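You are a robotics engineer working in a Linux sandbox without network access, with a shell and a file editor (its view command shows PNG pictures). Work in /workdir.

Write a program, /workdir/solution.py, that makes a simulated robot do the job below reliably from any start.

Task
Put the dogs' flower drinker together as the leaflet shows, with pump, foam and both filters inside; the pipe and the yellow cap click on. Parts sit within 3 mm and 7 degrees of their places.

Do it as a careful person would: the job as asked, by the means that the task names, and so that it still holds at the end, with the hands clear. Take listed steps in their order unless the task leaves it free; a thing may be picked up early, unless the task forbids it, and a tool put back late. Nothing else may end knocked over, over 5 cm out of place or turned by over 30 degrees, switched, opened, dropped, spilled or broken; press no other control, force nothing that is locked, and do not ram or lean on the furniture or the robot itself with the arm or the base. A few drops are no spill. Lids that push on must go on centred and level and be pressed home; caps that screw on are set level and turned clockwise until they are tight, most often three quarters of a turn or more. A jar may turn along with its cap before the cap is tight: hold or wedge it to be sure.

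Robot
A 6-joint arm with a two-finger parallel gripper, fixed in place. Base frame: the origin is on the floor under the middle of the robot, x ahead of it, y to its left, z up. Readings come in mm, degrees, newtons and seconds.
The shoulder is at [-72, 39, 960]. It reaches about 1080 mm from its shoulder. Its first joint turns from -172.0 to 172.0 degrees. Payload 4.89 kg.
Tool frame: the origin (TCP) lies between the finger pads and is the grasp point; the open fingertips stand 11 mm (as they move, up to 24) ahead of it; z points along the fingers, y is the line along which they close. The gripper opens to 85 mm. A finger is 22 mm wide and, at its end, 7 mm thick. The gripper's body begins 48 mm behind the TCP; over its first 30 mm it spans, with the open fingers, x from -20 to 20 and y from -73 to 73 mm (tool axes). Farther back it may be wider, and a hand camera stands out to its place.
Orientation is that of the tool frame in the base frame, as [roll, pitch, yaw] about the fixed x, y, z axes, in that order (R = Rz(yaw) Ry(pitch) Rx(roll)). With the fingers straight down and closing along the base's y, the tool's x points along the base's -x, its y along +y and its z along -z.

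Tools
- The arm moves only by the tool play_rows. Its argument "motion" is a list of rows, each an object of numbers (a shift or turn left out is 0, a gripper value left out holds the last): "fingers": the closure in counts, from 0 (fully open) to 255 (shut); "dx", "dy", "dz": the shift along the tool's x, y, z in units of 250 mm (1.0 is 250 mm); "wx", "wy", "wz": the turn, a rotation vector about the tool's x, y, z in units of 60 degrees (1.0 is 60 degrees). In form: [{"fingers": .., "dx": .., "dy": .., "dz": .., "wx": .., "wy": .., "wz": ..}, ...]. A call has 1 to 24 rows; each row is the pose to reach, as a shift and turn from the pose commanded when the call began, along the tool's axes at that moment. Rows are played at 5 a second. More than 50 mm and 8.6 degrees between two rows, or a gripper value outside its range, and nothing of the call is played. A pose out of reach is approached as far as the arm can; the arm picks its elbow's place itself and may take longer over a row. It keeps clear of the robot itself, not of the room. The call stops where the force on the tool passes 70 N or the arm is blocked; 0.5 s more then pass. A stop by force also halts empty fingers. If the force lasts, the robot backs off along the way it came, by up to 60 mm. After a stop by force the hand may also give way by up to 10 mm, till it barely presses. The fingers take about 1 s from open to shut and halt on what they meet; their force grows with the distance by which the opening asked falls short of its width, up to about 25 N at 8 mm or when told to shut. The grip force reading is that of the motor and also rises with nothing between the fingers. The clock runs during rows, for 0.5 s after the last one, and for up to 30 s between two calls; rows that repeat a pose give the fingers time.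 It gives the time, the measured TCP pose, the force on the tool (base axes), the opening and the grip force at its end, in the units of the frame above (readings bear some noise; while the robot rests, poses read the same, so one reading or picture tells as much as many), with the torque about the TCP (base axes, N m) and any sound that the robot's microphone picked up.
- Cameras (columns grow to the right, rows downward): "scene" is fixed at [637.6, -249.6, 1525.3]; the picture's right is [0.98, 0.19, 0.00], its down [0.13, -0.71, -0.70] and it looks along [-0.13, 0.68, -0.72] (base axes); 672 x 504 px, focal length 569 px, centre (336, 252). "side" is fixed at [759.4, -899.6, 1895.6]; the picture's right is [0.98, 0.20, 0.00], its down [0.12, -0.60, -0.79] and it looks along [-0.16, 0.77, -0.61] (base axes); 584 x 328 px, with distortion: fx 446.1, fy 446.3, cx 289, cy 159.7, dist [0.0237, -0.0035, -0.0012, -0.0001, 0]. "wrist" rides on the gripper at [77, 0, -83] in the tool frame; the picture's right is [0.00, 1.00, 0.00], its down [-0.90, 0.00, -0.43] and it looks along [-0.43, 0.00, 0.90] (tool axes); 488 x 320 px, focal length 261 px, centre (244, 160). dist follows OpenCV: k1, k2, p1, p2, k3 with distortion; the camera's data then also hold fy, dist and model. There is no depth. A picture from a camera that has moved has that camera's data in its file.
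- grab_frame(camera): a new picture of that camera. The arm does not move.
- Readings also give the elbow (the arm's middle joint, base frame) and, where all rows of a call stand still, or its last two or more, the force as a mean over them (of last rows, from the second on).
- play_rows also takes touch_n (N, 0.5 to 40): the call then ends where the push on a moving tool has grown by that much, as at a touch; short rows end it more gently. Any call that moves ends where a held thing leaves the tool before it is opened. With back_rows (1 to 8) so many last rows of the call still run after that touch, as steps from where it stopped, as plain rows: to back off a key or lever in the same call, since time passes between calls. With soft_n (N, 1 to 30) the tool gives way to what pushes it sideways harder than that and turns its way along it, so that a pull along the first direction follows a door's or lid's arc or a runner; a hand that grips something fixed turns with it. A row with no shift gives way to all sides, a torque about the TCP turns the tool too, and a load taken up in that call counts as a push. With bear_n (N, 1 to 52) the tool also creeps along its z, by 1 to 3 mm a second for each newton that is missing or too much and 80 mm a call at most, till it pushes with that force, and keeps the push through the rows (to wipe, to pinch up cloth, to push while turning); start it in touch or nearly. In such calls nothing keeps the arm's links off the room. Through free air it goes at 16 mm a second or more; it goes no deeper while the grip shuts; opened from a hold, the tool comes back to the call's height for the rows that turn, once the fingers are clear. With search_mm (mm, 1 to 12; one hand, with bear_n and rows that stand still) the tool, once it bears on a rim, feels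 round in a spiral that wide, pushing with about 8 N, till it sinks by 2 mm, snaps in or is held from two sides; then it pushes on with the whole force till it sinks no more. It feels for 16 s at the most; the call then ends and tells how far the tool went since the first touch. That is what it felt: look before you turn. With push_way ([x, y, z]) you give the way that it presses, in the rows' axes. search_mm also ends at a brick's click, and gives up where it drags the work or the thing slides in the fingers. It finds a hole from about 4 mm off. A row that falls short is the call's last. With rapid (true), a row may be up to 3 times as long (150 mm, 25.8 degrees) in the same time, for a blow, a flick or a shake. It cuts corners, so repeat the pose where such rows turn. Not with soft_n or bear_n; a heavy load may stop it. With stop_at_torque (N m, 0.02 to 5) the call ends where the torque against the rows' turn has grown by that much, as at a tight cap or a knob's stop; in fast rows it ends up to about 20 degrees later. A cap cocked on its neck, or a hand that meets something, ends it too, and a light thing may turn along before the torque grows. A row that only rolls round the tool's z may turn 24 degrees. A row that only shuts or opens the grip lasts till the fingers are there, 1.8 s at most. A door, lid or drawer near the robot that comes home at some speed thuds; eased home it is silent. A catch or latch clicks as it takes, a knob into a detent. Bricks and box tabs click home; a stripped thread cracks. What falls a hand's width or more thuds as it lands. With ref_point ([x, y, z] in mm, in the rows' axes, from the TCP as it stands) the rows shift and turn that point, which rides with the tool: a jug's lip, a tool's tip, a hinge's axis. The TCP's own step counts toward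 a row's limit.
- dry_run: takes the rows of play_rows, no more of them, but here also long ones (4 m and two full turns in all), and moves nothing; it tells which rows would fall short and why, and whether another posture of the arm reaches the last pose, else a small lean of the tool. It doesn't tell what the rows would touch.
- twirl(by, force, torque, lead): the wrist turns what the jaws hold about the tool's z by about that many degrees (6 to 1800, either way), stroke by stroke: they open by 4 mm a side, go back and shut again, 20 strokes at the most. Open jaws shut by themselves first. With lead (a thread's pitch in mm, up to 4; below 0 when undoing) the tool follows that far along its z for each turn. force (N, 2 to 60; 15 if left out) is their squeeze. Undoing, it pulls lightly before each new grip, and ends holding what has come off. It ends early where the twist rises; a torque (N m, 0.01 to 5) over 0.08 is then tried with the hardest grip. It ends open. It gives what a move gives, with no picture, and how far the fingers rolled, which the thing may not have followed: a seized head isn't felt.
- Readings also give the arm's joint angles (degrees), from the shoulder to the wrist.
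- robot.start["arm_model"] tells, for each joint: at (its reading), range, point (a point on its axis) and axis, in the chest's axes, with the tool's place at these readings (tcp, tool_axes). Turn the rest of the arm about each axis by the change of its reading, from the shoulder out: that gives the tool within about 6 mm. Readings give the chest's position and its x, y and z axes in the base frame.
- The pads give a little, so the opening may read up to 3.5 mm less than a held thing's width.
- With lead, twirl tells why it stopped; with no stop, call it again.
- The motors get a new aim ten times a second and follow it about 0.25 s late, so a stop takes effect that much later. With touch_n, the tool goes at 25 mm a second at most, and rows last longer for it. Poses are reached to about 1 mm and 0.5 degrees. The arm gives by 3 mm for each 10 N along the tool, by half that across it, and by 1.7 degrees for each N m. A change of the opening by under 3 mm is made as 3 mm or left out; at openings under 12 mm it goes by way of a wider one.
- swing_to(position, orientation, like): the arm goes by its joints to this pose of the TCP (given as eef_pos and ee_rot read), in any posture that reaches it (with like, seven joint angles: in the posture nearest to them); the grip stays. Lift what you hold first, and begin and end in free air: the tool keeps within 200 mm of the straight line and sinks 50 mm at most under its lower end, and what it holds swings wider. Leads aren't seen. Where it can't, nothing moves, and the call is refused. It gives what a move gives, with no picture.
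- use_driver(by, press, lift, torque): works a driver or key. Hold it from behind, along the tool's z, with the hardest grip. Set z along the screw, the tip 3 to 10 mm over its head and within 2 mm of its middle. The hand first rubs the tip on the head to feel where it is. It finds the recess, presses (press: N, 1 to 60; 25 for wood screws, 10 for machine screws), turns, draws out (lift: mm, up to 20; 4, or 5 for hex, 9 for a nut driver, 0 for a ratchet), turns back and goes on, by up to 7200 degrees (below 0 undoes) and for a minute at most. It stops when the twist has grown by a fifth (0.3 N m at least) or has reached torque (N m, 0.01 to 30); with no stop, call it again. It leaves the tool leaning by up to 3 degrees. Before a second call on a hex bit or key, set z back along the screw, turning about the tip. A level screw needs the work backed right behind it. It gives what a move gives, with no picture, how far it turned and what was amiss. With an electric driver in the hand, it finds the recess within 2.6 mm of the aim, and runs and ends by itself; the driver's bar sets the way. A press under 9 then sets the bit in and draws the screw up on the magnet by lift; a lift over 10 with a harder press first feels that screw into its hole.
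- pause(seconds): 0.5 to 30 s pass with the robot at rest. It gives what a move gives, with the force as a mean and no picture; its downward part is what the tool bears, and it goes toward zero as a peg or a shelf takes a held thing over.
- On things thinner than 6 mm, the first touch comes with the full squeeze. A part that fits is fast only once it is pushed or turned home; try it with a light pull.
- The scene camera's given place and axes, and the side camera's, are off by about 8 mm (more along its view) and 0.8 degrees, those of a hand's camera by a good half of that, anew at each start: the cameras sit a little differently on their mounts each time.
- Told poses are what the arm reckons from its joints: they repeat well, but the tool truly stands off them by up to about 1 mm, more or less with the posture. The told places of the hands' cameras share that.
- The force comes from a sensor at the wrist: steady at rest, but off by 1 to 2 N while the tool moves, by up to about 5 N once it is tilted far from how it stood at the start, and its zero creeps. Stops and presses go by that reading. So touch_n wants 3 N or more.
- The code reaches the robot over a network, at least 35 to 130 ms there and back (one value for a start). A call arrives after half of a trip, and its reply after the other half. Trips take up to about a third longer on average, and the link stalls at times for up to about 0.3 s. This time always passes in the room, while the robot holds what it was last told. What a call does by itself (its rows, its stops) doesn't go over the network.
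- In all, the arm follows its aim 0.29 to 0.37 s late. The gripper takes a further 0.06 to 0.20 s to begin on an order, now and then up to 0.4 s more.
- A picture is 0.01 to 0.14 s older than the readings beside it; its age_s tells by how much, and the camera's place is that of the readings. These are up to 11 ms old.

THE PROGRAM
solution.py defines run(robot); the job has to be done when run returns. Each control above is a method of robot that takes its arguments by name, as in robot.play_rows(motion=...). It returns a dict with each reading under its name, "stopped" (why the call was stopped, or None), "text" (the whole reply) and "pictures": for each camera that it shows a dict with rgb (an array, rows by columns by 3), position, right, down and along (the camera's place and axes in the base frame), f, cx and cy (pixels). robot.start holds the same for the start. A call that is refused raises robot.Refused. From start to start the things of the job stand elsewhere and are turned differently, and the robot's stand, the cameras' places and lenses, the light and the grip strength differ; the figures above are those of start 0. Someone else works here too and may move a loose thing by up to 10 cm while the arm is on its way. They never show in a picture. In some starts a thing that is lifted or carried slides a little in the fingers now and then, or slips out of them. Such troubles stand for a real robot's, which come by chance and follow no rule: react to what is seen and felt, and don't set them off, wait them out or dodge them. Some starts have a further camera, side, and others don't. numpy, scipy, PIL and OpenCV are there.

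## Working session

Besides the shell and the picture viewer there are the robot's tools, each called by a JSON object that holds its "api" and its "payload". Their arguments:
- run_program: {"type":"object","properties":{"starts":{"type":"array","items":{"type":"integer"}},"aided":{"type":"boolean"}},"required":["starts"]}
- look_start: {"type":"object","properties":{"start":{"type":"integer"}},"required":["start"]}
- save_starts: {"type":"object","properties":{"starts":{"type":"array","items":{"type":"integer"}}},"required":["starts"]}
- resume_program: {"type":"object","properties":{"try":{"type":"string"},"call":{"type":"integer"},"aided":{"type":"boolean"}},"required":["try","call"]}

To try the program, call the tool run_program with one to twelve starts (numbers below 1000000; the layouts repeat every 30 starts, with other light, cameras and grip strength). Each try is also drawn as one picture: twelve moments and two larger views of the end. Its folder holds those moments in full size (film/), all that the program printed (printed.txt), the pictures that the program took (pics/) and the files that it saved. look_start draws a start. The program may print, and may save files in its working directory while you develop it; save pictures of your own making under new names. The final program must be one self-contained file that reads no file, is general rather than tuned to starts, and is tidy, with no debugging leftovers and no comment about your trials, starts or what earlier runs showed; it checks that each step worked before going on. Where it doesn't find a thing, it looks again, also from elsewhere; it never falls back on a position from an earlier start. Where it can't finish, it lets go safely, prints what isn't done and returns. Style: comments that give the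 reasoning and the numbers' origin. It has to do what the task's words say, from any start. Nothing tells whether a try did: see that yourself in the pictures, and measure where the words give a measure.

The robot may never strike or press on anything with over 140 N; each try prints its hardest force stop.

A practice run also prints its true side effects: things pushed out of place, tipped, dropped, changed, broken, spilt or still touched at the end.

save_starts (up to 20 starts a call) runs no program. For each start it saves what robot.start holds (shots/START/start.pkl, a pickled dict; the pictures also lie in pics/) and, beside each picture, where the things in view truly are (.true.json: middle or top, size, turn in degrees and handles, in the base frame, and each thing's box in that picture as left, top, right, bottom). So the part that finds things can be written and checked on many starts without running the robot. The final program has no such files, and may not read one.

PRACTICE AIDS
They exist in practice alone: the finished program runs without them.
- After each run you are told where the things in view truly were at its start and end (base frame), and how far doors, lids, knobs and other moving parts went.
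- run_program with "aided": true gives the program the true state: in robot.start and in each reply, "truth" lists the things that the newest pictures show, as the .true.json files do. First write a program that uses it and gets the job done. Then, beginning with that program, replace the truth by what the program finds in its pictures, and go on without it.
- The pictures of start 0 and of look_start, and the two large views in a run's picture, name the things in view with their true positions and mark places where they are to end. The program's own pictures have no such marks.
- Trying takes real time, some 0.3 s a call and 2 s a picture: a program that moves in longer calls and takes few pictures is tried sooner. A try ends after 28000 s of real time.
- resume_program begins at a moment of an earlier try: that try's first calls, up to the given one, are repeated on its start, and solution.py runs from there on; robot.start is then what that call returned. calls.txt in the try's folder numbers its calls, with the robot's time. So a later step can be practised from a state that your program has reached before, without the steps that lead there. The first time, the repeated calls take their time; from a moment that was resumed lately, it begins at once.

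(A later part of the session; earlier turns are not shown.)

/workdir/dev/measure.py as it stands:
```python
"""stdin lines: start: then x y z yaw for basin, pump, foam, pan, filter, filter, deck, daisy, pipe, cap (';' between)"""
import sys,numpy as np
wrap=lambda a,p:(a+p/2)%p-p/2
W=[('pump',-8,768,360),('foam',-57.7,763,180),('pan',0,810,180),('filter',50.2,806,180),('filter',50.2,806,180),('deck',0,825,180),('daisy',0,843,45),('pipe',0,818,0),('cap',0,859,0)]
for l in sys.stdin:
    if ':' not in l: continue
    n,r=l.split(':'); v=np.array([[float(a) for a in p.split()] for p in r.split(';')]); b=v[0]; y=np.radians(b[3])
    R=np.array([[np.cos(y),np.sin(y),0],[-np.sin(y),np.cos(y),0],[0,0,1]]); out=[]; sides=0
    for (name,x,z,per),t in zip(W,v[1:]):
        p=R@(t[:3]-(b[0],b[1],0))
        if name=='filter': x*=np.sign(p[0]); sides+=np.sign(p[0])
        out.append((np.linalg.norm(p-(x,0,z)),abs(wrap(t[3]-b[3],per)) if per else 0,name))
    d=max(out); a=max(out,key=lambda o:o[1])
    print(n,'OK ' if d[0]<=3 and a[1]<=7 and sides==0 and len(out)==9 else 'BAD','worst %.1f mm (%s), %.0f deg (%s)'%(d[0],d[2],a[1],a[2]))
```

```bash
cd /workdir && sed -n 330,700p solution.py
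```

```text
    """What hides things from the hand camera, in the tool frame: two fingers and their links."""
    tip, half = tip_ahead(opening), opening / 2
    return [block(-12.5, 12.5, half - 1, half + 10, tip - 40, tip + 1.5),
            block(-12.5, 12.5, -half - 10, 1 - half, tip - 40, tip + 1.5),
            block(-9, 9, half, half + 20, tip - 40, tip - 8), block(-9, 9, -half - 20, -half, tip - 40, tip - 8),
            block(-21, 21, half, 80, -120, tip - 37), block(-21, 21, -80, -half, -120, tip - 37),
            block(-21, 21, -80, 80, -120, -46)]


def skin(x0, x1, y0, y1, z0, z1, spacing):
    """Points on the faces of a box."""
    axes = [np.linspace(a, b, int(np.ceil((b - a) / spacing)) + 1) for a, b in ((x0, x1), (y0, y1), (z0, z1))]
    points = np.stack(np.meshgrid(*axes), -1).reshape(-1, 3)
    return points[((points == (x0, y0, z0)) | (points == (x1, y1, z1))).any(1)]


@functools.cache
def finger_points(opening):
    """Both fingers, which thicken toward their links."""
    tip, half = tip_ahead(opening), opening / 2
    one = np.vstack([skin(-11, 11, half, half + 7.5, tip - 12, tip, 4),
                     skin(-11, 11, half, half + 14, tip - 28, tip - 18, 6),
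                     skin(-14, 14, half, half + 24, tip - 42, tip - 35, 7),
                     skin(-18, 18, half, half + 31, -48, max(-47, tip - 50), 8)])
    return np.vstack([one, one * (1, -1, 1)])


# The gripper's body, the wrist behind it and the camera.
BODY = np.vstack([skin(-20, 20, -73, 73, -78, -48, 13), skin(-54, 54, -54, 54, -200, -88, 19),
                  skin(50, 105, -35, 35, -110, -65, 18)])


# ------------------------------------------------------------------------------------------------
# Seeing: colour tells where a thing may be, and its edges tell exactly where it is.
# ------------------------------------------------------------------------------------------------

class Camera:
    """What the program finds out about a camera as it goes."""

    def __init__(self):
        self.correction = np.eye(4)     # from its told place to its true one
        self.gain = None                # evens out its brightness and colour cast


class Picture:
    def __init__(self, data, camera, fingers=()):
        self.camera, self.fingers = camera, list(fingers)
        self.rgb = np.asarray(data["rgb"], np.float32)
        # The told centre counts from the picture's corner, array indices from a pixel's middle.
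        self.f, self.centre = data["f"], np.array([data["cx"], data["cy"]]) - 0.5
        if "dist" in data:
            K = np.array([[self.f, 0, self.centre[0]], [0, data.get("fy", self.f), self.centre[1]], [0, 0, 1]])
            self.rgb = cv2.undistort(self.rgb, K, np.asarray(data["dist"], float))
        self.soft = cv2.GaussianBlur(self.rgb, (0, 0), 1.0)
        self.extent = np.array(self.rgb.shape[1::-1])
        self.told = pose(data["position"])
        self.told[:3, :3] = Rotation.from_matrix(np.c_[data["right"], data["down"], data["along"]]).as_matrix()
        self._edge_distance, self._masks = None, {}
        if camera.gain is None:     # the brightest third of a picture is mostly table
            self.balance(self.soft[self.soft[..., 1] >= np.percentile(self.soft[..., 1], 65)])

    def balance(self, table):
        """Evens out the camera's colours by pixels of the table top, whose beige is known."""
        tone = np.log(table + 6)
        cast = np.median(tone - tone[:, 1:2], 0) - (0.01, 0, -0.13)
        self.camera.gain = 165 * np.exp(-cast - np.percentile(tone[:, 1], 85))      # 165 where it is not shaded
        self._masks = {}

    @property
    def place(self):
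        return self.told @ self.camera.correction

    def project(self, points):
        place = self.place
        q = (points - place[:3, 3]) @ place[:3, :3]
        return q[..., :2] / np.maximum(q[..., 2:], 1.0) * self.f + self.centre

    def inside(self, pixels, border=3):
        return ((pixels >= border) & (pixels < self.extent - 1 - border)).all(-1)

    def index(self, pixels):
        """Row and column of the nearest pixel."""
        whole = np.rint(pixels).clip(0, self.extent - 1).astype(int)
        return whole[..., 1], whole[..., 0]

    def shows(self, colour, pixels):
        if colour not in self._masks:
            self._masks[colour] = has_colour(colour, self.soft * self.camera.gain)
        return self._masks[colour][self.index(pixels)]

    def covers(self, solids, pixels):
        """Which pixels look at one of the solids."""
        far = 3000 * np.c_[(pixels - self.centre) / self.f, np.ones(len(pixels))]
        return hidden(apply(self.place, far), self.place[:3, 3], solids)

    def inward(self, shape, T, pixels, normals):
        """For edge pixels, steps of a pixel and a half toward the shape's middle."""
        return 1.5 * normals * np.sign(((self.project(apply(T, shape.middle)) - pixels) * normals).sum(1))[:, None]

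    def pixel_size(self, point):
        return np.linalg.norm(point - self.place[:3, 3]) / self.f

    def edge_distance(self):
        """For each of eight edge directions, every pixel's distance from such an edge."""
        if self._edge_distance is None:
            dx, dy = cv2.Sobel(self.soft, -1, 1, 0), cv2.Sobel(self.soft, -1, 0, 1)
            best = (dx * dx + dy * dy).argmax(2)[..., None]
            dx, dy = (np.take_along_axis(d, best, 2)[..., 0] for d in (dx, dy))
            # Sobel gives eight times the slope; grain stays under 2.5 grey levels a pixel.
            edge = cv2.Canny(dx.astype(np.int16), dy.astype(np.int16), 20, 36, L2gradient=True) > 0
            angle = np.degrees(np.arctan2(dy, dx))
            self._edge_distance = np.array([
                cv2.distanceTransform((~edge | (abs(wrap(angle - 22.5 * k, 180)) > 24)).astype(np.uint8),
                                      cv2.DIST_L2, 3) for k in range(8)])
        return self._edge_distance

    def edges_of(self, shape, T, solids=()):
        """The shape's edge rows that this picture shows, with their pixels and left normals."""
        eye = self.place[:3, 3]
        rows = shape.outline(apply(inverse(T), eye))
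        points = apply(T, rows[:, :3])
        pixels = self.project(points)
        along = self.project(points + 0.1 * rows[:, 3:6] @ T[:3, :3].T) - pixels
        normals = along[:, ::-1] * (1, -1) / (np.linalg.norm(along, axis=1, keepdims=True) + 1e-9)
        shown = self.inside(pixels) & ~hidden(points, eye, self.fingers + list(solids))
        share = rows[shown, 6].sum() / max(rows[:, 6].sum(), 1e-6)
        return rows[shown], pixels[shown], normals[shown], share

    def nearest_edges(self, pixels, normals, lighter, reach, colour, inward):
        """How far along each normal the likeliest edge lies (pixels), and its slope.

        An edge that has the thing's colour on its inner side is likelier to be the thing's own."""
        steps = np.arange(-reach - 2, reach + 2.01, 0.25)
        line = pixels[:, None] + steps[:, None] * normals[:, None]
        profile = 0
        for aside in (-1, 0, 1):
            at = (line + aside * (normals[:, ::-1] * (1, -1))[:, None]).astype(np.float32)
            profile += cv2.remap(self.rgb, at[..., 0], at[..., 1], cv2.INTER_CUBIC, borderMode=cv2.BORDER_REPLICATE)
        rise = gaussian_filter1d(profile / 3, 2.0, axis=1, order=1) * 4
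        slope = np.linalg.norm(rise, axis=2)
        before, here, after = slope[:, :-2], slope[:, 1:-1], slope[:, 2:]
        peak = (here > before) & (here >= after) & (abs(steps[1:-1]) <= reach)
        peak &= rise[:, 1:-1, 0] * lighter[:, None] >= 0     # red parts white from teal best
        own = self.shows(colour, line[:, 1:-1] + 1.3 * inward[:, None]) | (lighter != 0)[:, None]
        merit = peak * np.minimum(here, 30) * np.exp(-(steps[1:-1] / reach) ** 2) * np.where(own, 1, 0.15)
        at = np.arange(len(pixels)), merit.argmax(1)
        a, b, c = before[at], here[at], after[at]
        offset = steps[1:-1][at[1]] + 0.125 * ((a - c) / np.minimum(a - 2 * b + c, -1e-6)).clip(-1, 1)
        return offset, b * (merit[at] > 0)


def surroundings(values):
    """For each pixel, the value that only a fifth of those within 75 pixels exceed."""
    return cv2.resize(percentile_filter(values[::8, ::8], 80, size=19), values.shape[::-1])


def has_colour(name, rgb):
    """Loose tests on ratios of red, green and blue, which shade leaves alone."""
    r, g, b = np.moveaxis(np.log(rgb + 6.0), -1, 0)
    # Sunlight warms patches of the table by up to 0.25. There a grey thing is still less warm than the
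    # tray round it by 0.15, or darker than the white pan round it by more than any shade (a factor of 2.5).
    limit = (surroundings((r - b) * (r - g < 0.25)) - 0.14).clip(0.1, 0.3)      # without the red carpet
    limit[g < surroundings(g) - np.log(2.5)] = 0.27
    grey = (r - b > -0.25) & (r - b < limit.clip(0.2)) & (abs(g - (r + b) / 2) < 0.1)
    dark = (np.ptp(rgb, axis=-1) < 14) & (g < np.log(55))       # black that mirrors the basin's teal
    return {"teal": (g - r > 0.1) & (b - r > 0.1) & (b - g < 0.25),
            "blue": (b - r > 0.2) & (b - g > 0.12),
            "green": (g - r > 0.15) & (g - b > 0.25),
            "yellow": (g - b > 0.45) & (r - g > -0.05),
            "brown": (r - b > 0.15) & (r - g > 0.05),
            "black": (grey & (g < np.log(140))) | dark,
            "pure black": grey & (r - b < limit) & (g < np.log(125)),     # the table stays beige in the shade
            "white": grey & (g > np.log(70)),
            "steel": grey}[name]


class Sighting:
    """A fitted pose; the shares of its edges that are in view, were found there, and have its colour."""

    def __init__(self, T=None, share=0.0, support=0.0, colour=0.0):
        self.T, self.share, self.support, self.colour = T, share, support, colour
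        self.merit = support * min(1.0, colour) * min(1.0, share / 0.75)


def best_of(sightings):
    return max(sightings, key=lambda s: s.merit, default=Sighting())


# How far a thing may be from a guess of its pose: shifts (mm) and turns (degrees) about x, y, z.
LEVEL = np.array([20, 20, 0.02, 0.01, 0.01, 10])    # on a floor whose height is known
GRAZED = np.array([20, 20, 1, 0.15, 0.15, 10])      # there, in a view so flat that the arm's own 1 mm shows
ROUGH = np.array([20, 20, 3, 1, 1, 10])             # on the table or in a tray
LEANING = np.array([20, 20, 3, 3, 3, 10])           # or on a tray's rim
LOOSE = np.array([20, 20, 10, 10, 10, 10])          # or anyhow
MOUNT = np.array([6, 6, 6, 0.6, 0.6, 0.6])          # the task's figures for a camera's mount


def match(picture, shape, T, solids, reach):
    """Pairs edge points of the shape with the picture's edges near them."""
    rows, pixels, normals, share = picture.edges_of(shape, T, solids)
    if len(rows) < 6:
        return None
    inward = picture.inward(shape, T, pixels, normals)
    offset, slope = picture.nearest_edges(pixels, normals, rows[:, 7], reach, shape.colour, inward)
    return dict(picture=picture, points=rows[:, :3], targets=pixels + offset[:, None] * normals, normals=normals,
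                weights=np.sqrt(rows[:, 6]) * ((slope - 2.5) / 12).clip(0, 1), trust=rows[:, 6], share=share,
                found=(abs(offset) < 0.8) & (slope > 4),
                coloured=picture.shows(shape.colour, pixels + inward))


def adjust(matches, T, guess, spread, frame, scale, camera=None):
    """Robust Gauss-Newton steps for the pose (and the camera's mount) that puts the points on their edges."""
    back = inverse(frame)
    for _ in range(4):
        offsets = [to_twist(back @ T @ inverse(guess) @ frame)] + ([to_twist(camera.correction)] if camera else [])
        firmness = 1 / (np.r_[spread, MOUNT] if camera else spread) ** 2
        H, pull = np.diag(firmness), firmness * np.concatenate(offsets)
        for m in matches:
            picture, normals, place = m["picture"], m["normals"], m["picture"].place
            points = apply(T, m["points"])
            q = apply(inverse(place), points)
            miss = ((picture.project(points) - m["targets"]) * normals).sum(1)
            g = np.c_[normals, -(normals * q[:, :2]).sum(1) / q[:, 2]] * picture.f / q[:, 2:]
            h = g @ place[:3, :3].T @ frame[:3, :3]
            J = np.c_[h, np.radians(np.cross(apply(back, points), h))]
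            if camera:
                J = np.c_[J, -g, -np.radians(np.cross(q, g))]
            w = m["weights"] / (1 + (miss / scale) ** 2)
            H, pull = H + (J.T * w) @ J, pull + (J.T * w) @ miss
        step = -np.linalg.solve(H, pull)
        T = frame @ from_twist(step[:6]) @ back @ T
        if camera:
            camera.correction = camera.correction @ from_twist(step[6:])
    return T


def fit(shape, guess, pictures, spread=LEVEL, solids=(), reaches=(3, 2, 1.5), frame=None, camera=None, T=None):
    """Draws a shape from a guess onto the pictures' edges; `spread` is meant in the axes of `frame`."""
    frame = pose(apply(guess, shape.middle)) if frame is None else frame
    T = guess if T is None else T
    for reach in (*reaches, None):
        matches = [m for m in (match(p, shape, T, solids, reach or 1.5) for p in pictures) if m]
        if not matches:
            return Sighting(T)
        if reach:
            T = adjust(matches, T, guess, spread, frame, reach / 3, camera)
    trust, found, colour = (np.concatenate([m[key] for m in matches]) for key in ("trust", "found", "coloured"))
    return Sighting(T, max(m["share"] for m in matches), trust @ found / trust.sum(), colour.mean() / shape.tint)


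def track(shape, place, pictures, solids):
    """Fits a thing that stands on the table, and may have been pushed by some 15 mm and 10 degrees."""
    def near(T):
        return fit(shape, place, pictures, GRAZED, solids, (4, 3, 2, 1.5), T=T)

    best = near(place)
    if best.support < 0.85 and best.share > 0.3:
        pushes = itertools.product((0, -7, 7, -14, 14), (0, -7, 7, -14, 14), (0, -4, 4, -8, 8))
        tries = sorted((near(place @ pose((x, y, 0), yaw)) for x, y, yaw in pushes), key=lambda s: -s.support)
        # One fit may end half way there, so the best few are fitted on.
        pushed = max((near(near(s.T).T) for s in tries[:8]), key=lambda s: s.support)
        best = pushed if pushed.support > best.support + 0.08 else best
    return best


def coloured(picture, shape, middles):
    """For places of the shape's middle: the share of its core that has its colour."""
    ring = shape.core * np.array([towards(a) for a in range(0, 360, 45)])
    pixels = picture.project(np.asarray(middles)[..., None, :] + ring)
    return (picture.shows(shape.pure_colour, pixels) & picture.inside(pixels, 0)).mean(-1)


def candidates(picture, shape, rest, radius, solids=(), swing=180, count=6):
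    """Poses worth a fit: the pose `rest`, moved by up to `radius` and turned about the upright."""
    middle = apply(rest, shape.middle)
    step = max(1.3 * picture.pixel_size(middle), shape.reach / 35)
    axis = np.arange(-radius, radius + 1e-6, step)
    shifts = np.stack(np.meshgrid(axis, axis, [0.0]), -1).reshape(-1, 3)
    shifts = shifts[np.linalg.norm(shifts, axis=1) <= radius]
    shifts = shifts[coloured(picture, shape, middle + shifts) >= 0.85 * shape.tint]
    period = shape.symmetry if tilt(rest) < 5 else 360
    turn_step = np.degrees(1.4 * step / shape.reach)
    yaws = np.arange(-1, 1, turn_step / min(swing, period / 2)) * min(swing, period / 2) if period else [0]
    distance, found = picture.edge_distance(), []
    # Within a tile the same edges show, and run the same way.
    tile_of = np.rint(shifts[:, :2] / max(100, 1.5 * shape.reach)) @ (1, 1000)
    for tile in np.unique(tile_of):
        near = shifts[tile_of == tile]
        centre = near.mean(0)
        slack = step / picture.pixel_size(middle + centre)
        for yaw in yaws:
            T = pose(middle + centre, yaw) @ pose(-middle) @ rest
            rows, here, normals, share = picture.edges_of(shape, T, solids)
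            if share < 0.3:
                continue
            way = np.rint(np.degrees(np.arctan2(normals[:, 1], normals[:, 0])) / 22.5).astype(int) % 8
            points, inward, best = apply(T, rows[:, :3]), picture.inward(shape, T, here, normals), near - centre
            for points_tried, kept in ((14, 25), (90, 2)):      # a few points weed out most places
                few = np.unique(np.linspace(0, len(rows) - 1, points_tried).astype(int))
                pixels = picture.project(points[few] + best[:, None])
                merit = np.exp(-0.5 * (distance[(way[few], *picture.index(pixels))] / slack) ** 2) @ rows[few, 6]
                merit *= picture.shows(shape.colour, pixels + inward[few]).mean(1) / rows[few, 6].sum()
                order = np.argsort(-merit)[:kept]
                best, merit = best[order], merit[order]
            found += [(m, shifted(T, shift)) for m, shift in zip(merit, best)]
    chosen = []
    for merit, T in sorted(found, key=lambda pair: -pair[0]):
        if merit < 0.25 * shape.tint or len(chosen) == count:
            break
        if all(mismatch(shape, T, other) > 2.5 * step for other in chosen):
            chosen.append(T)
    return chosen


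def aligned(shape, T, like):
    """Of all the poses that look like T, the one that is turned least against `like`."""
    R = T[:3, :3].T @ like[:3, :3]
    yaw = np.degrees(np.arctan2(R[1, 0] - R[0, 1], R[0, 0] + R[1, 1]))
    return T @ pose(yaw=yaw - wrap(yaw, shape.symmetry) if shape.symmetry else yaw)


def mismatch(shape, A, B):
    """About how far the shape's farthest point moves between two poses."""
    B = aligned(shape, B, A)
    return np.linalg.norm(apply(A, shape.middle) - apply(B, shape.middle)) + np.radians(gap(A, B)[1]) * shape.reach


def label_contrast(picture, T):
    """How much lighter the brightest spots are where a pump at T bears its white "5V" than its top."""
    def lightness(x0, x1):
        grid = np.stack(np.meshgrid(np.linspace(x0, x1, 12), np.linspace(-5, 5, 7), [30.0]), -1).reshape(-1, 3)
        return picture.rgb[picture.index(picture.project(apply(T, grid)))].mean(1)
    return (np.percentile(lightness(-19, -3), 85) + 10) / (np.median(lightness(-22, 22)) + 10)


def detect(picture, shape, rest, radius, solids=(), spread=LEVEL, swing=180, count=6):
    """All sightings of a shape within `radius` of the pose `rest`."""
    return [fit(shape, T, [picture], spread, solids, (4, 2.5, 1.5))
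            for T in candidates(picture, shape, rest, radius, solids, swing, count)]


# ------------------------------------------------------------------------------------------------
# The arm
# ------------------------------------------------------------------------------------------------

class Failed(Exception):
    """A step did not work out; the text says why."""


class Missing(Failed):
    """A thing was not found, however it was looked for."""


class Kinematics:
    """The arm as robot.start describes it, to tell beforehand which poses it reaches."""

    def __init__(self, start):
        model = start["arm_model"]
        self.used = [i for i, axis in enumerate(model["axis"]) if np.any(axis)]
        chest = pose(start["chest position"])
        chest[:3, :3] = np.transpose(start["chest axes"])
        self.home = np.array(model["at"])[self.used]
        self.limits = np.array(model["range"])[self.used]
        self.points = apply(chest, np.array(model["point"])[self.used])
        self.axes = np.array(model["axis"])[self.used] @ chest[:3, :3].T
        tool = pose(model["tcp"])
        tool[:3, :3] = np.transpose(model["tool_axes"])
        self.tool = chest @ tool
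        # The model is good to 6 mm, and near the stretched elbow that is worth many degrees.
        self.margin = np.array([3, 3, 18, 3, 3, 4])
```

```bash
cd /workdir && python3 dev/measure.py <<'E'
4081: 647 409 771 -95;648 417 768 -95;651 466 763 -95;648 409 810 -95;643 358 806 -95;651 458 806 -95;648 409 825 -95;648 408 843 -51;647 409 818 0;647 409 859 0
4082: 629 411 771 -60;625 418 768 -61;601 461 763 120;629 412 810 -60;604 456 806 120;654 368 806 120;629 412 825 -61;629 412 843 -16;629 411 818 0;629 411 859 0
4083: 555 416 771 -138;561 421 768 -138;597 455 763 -137;556 416 810 -137;518 382 806 -137;592 450 806 43;556 416 825 42;555 416 843 -47;555 416 818 0;555 416 859 0
4084: 730 438 771 -26;723 441 768 -26;678 464 763 -26;730 437 810 -26;775 416 806 -25;686 459 806 154;731 437 825 -25;731 437 843 -25;730 437 818 0;730 437 859 0
4085: 550 393 771 96;550 385 768 97;556 336 763 96;550 392 810 96;545 441 806 -85;554 342 806 -84;550 392 825 -85;549 392 843 -84;549 393 818 0;549 393 859 0
4087: 572 409 771 17;564 407 768 17;517 393 763 17;572 410 810 17;620 425 806 18;525 395 806 17;572 410 825 17;572 410 843 -29;572 410 818 0;572 410 859 0
4088: 567 489 771 -170;574 491 768 -170;623 499 763 10;566 489 810 -170;615 497 806 -170;517 481 806 11;566 489 825 10;566 490 843 10;566 489 818 0;566 489 859 0
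4089: 567 423 771 -171;574 425 768 -170;623 432 763 10;567 423 810 9;517 415 806 9;616 432 806 -170;567 423 825 9;567 424 843 144;567 423 818 0;567 423 859 0
E
for d in runs/05[456]_*; do cmp -s solution.py $d/solution.py || echo differs $d; done; echo "tries with a retry: $(grep -l 'Trying again' runs/05[456]_*/printed.txt | wc -l) of $(ls -d runs/05[456]_* | wc -l)"; cat runs/05[456]_*/printed.txt | cut -c1-90 | sed 's/row [0-9]*/row N/' | sort | uniq -c | sort -rn; grep -n -i -E "debug|truth|pickle|open\(|import os" solution.py
```

```text
4081 OK  worst 1.4 mm (daisy), 1 deg (daisy)
4082 OK  worst 1.5 mm (filter), 1 deg (pump)
4083 OK  worst 1.0 mm (pan), 1 deg (foam)
4084 OK  worst 1.5 mm (filter), 1 deg (filter)
4085 OK  worst 1.9 mm (filter), 1 deg (pump)
4087 OK  worst 1.3 mm (filter), 1 deg (filter)
4088 OK  worst 1.6 mm (filter), 1 deg (filter)
4089 OK  worst 1.3 mm (filter), 1 deg (pump)
tries with a retry: 14 of 30
     30 The drinker is put together.
      4 Trying again: the fingers got no good hold of the foam.
      3 Trying again: the daisy does not sit right.
      2 Trying again: the pipe does not sit right.
      2 Trying again: the pan did not go home.
      1 Trying again: the pump has moved.
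      1 Trying again: the pan does not lie in the fingers as it should.
      1 Trying again: the foam does not sit right.
      1 Trying again: the fingers met something at the pipe.
      1 Trying again: the fingers got no good hold of the pump.
      1 Trying again: the fingers got no good hold of the pan.
      1 Trying again: the deck does not sit right.
      1 Trying again: the daisy has moved.
      1 Trying again: a move was stopped in row N: the held thing left the tool; the commanded pos
      1 Trying again: a move was stopped in row N: the held thing left the tool; the commanded po
```

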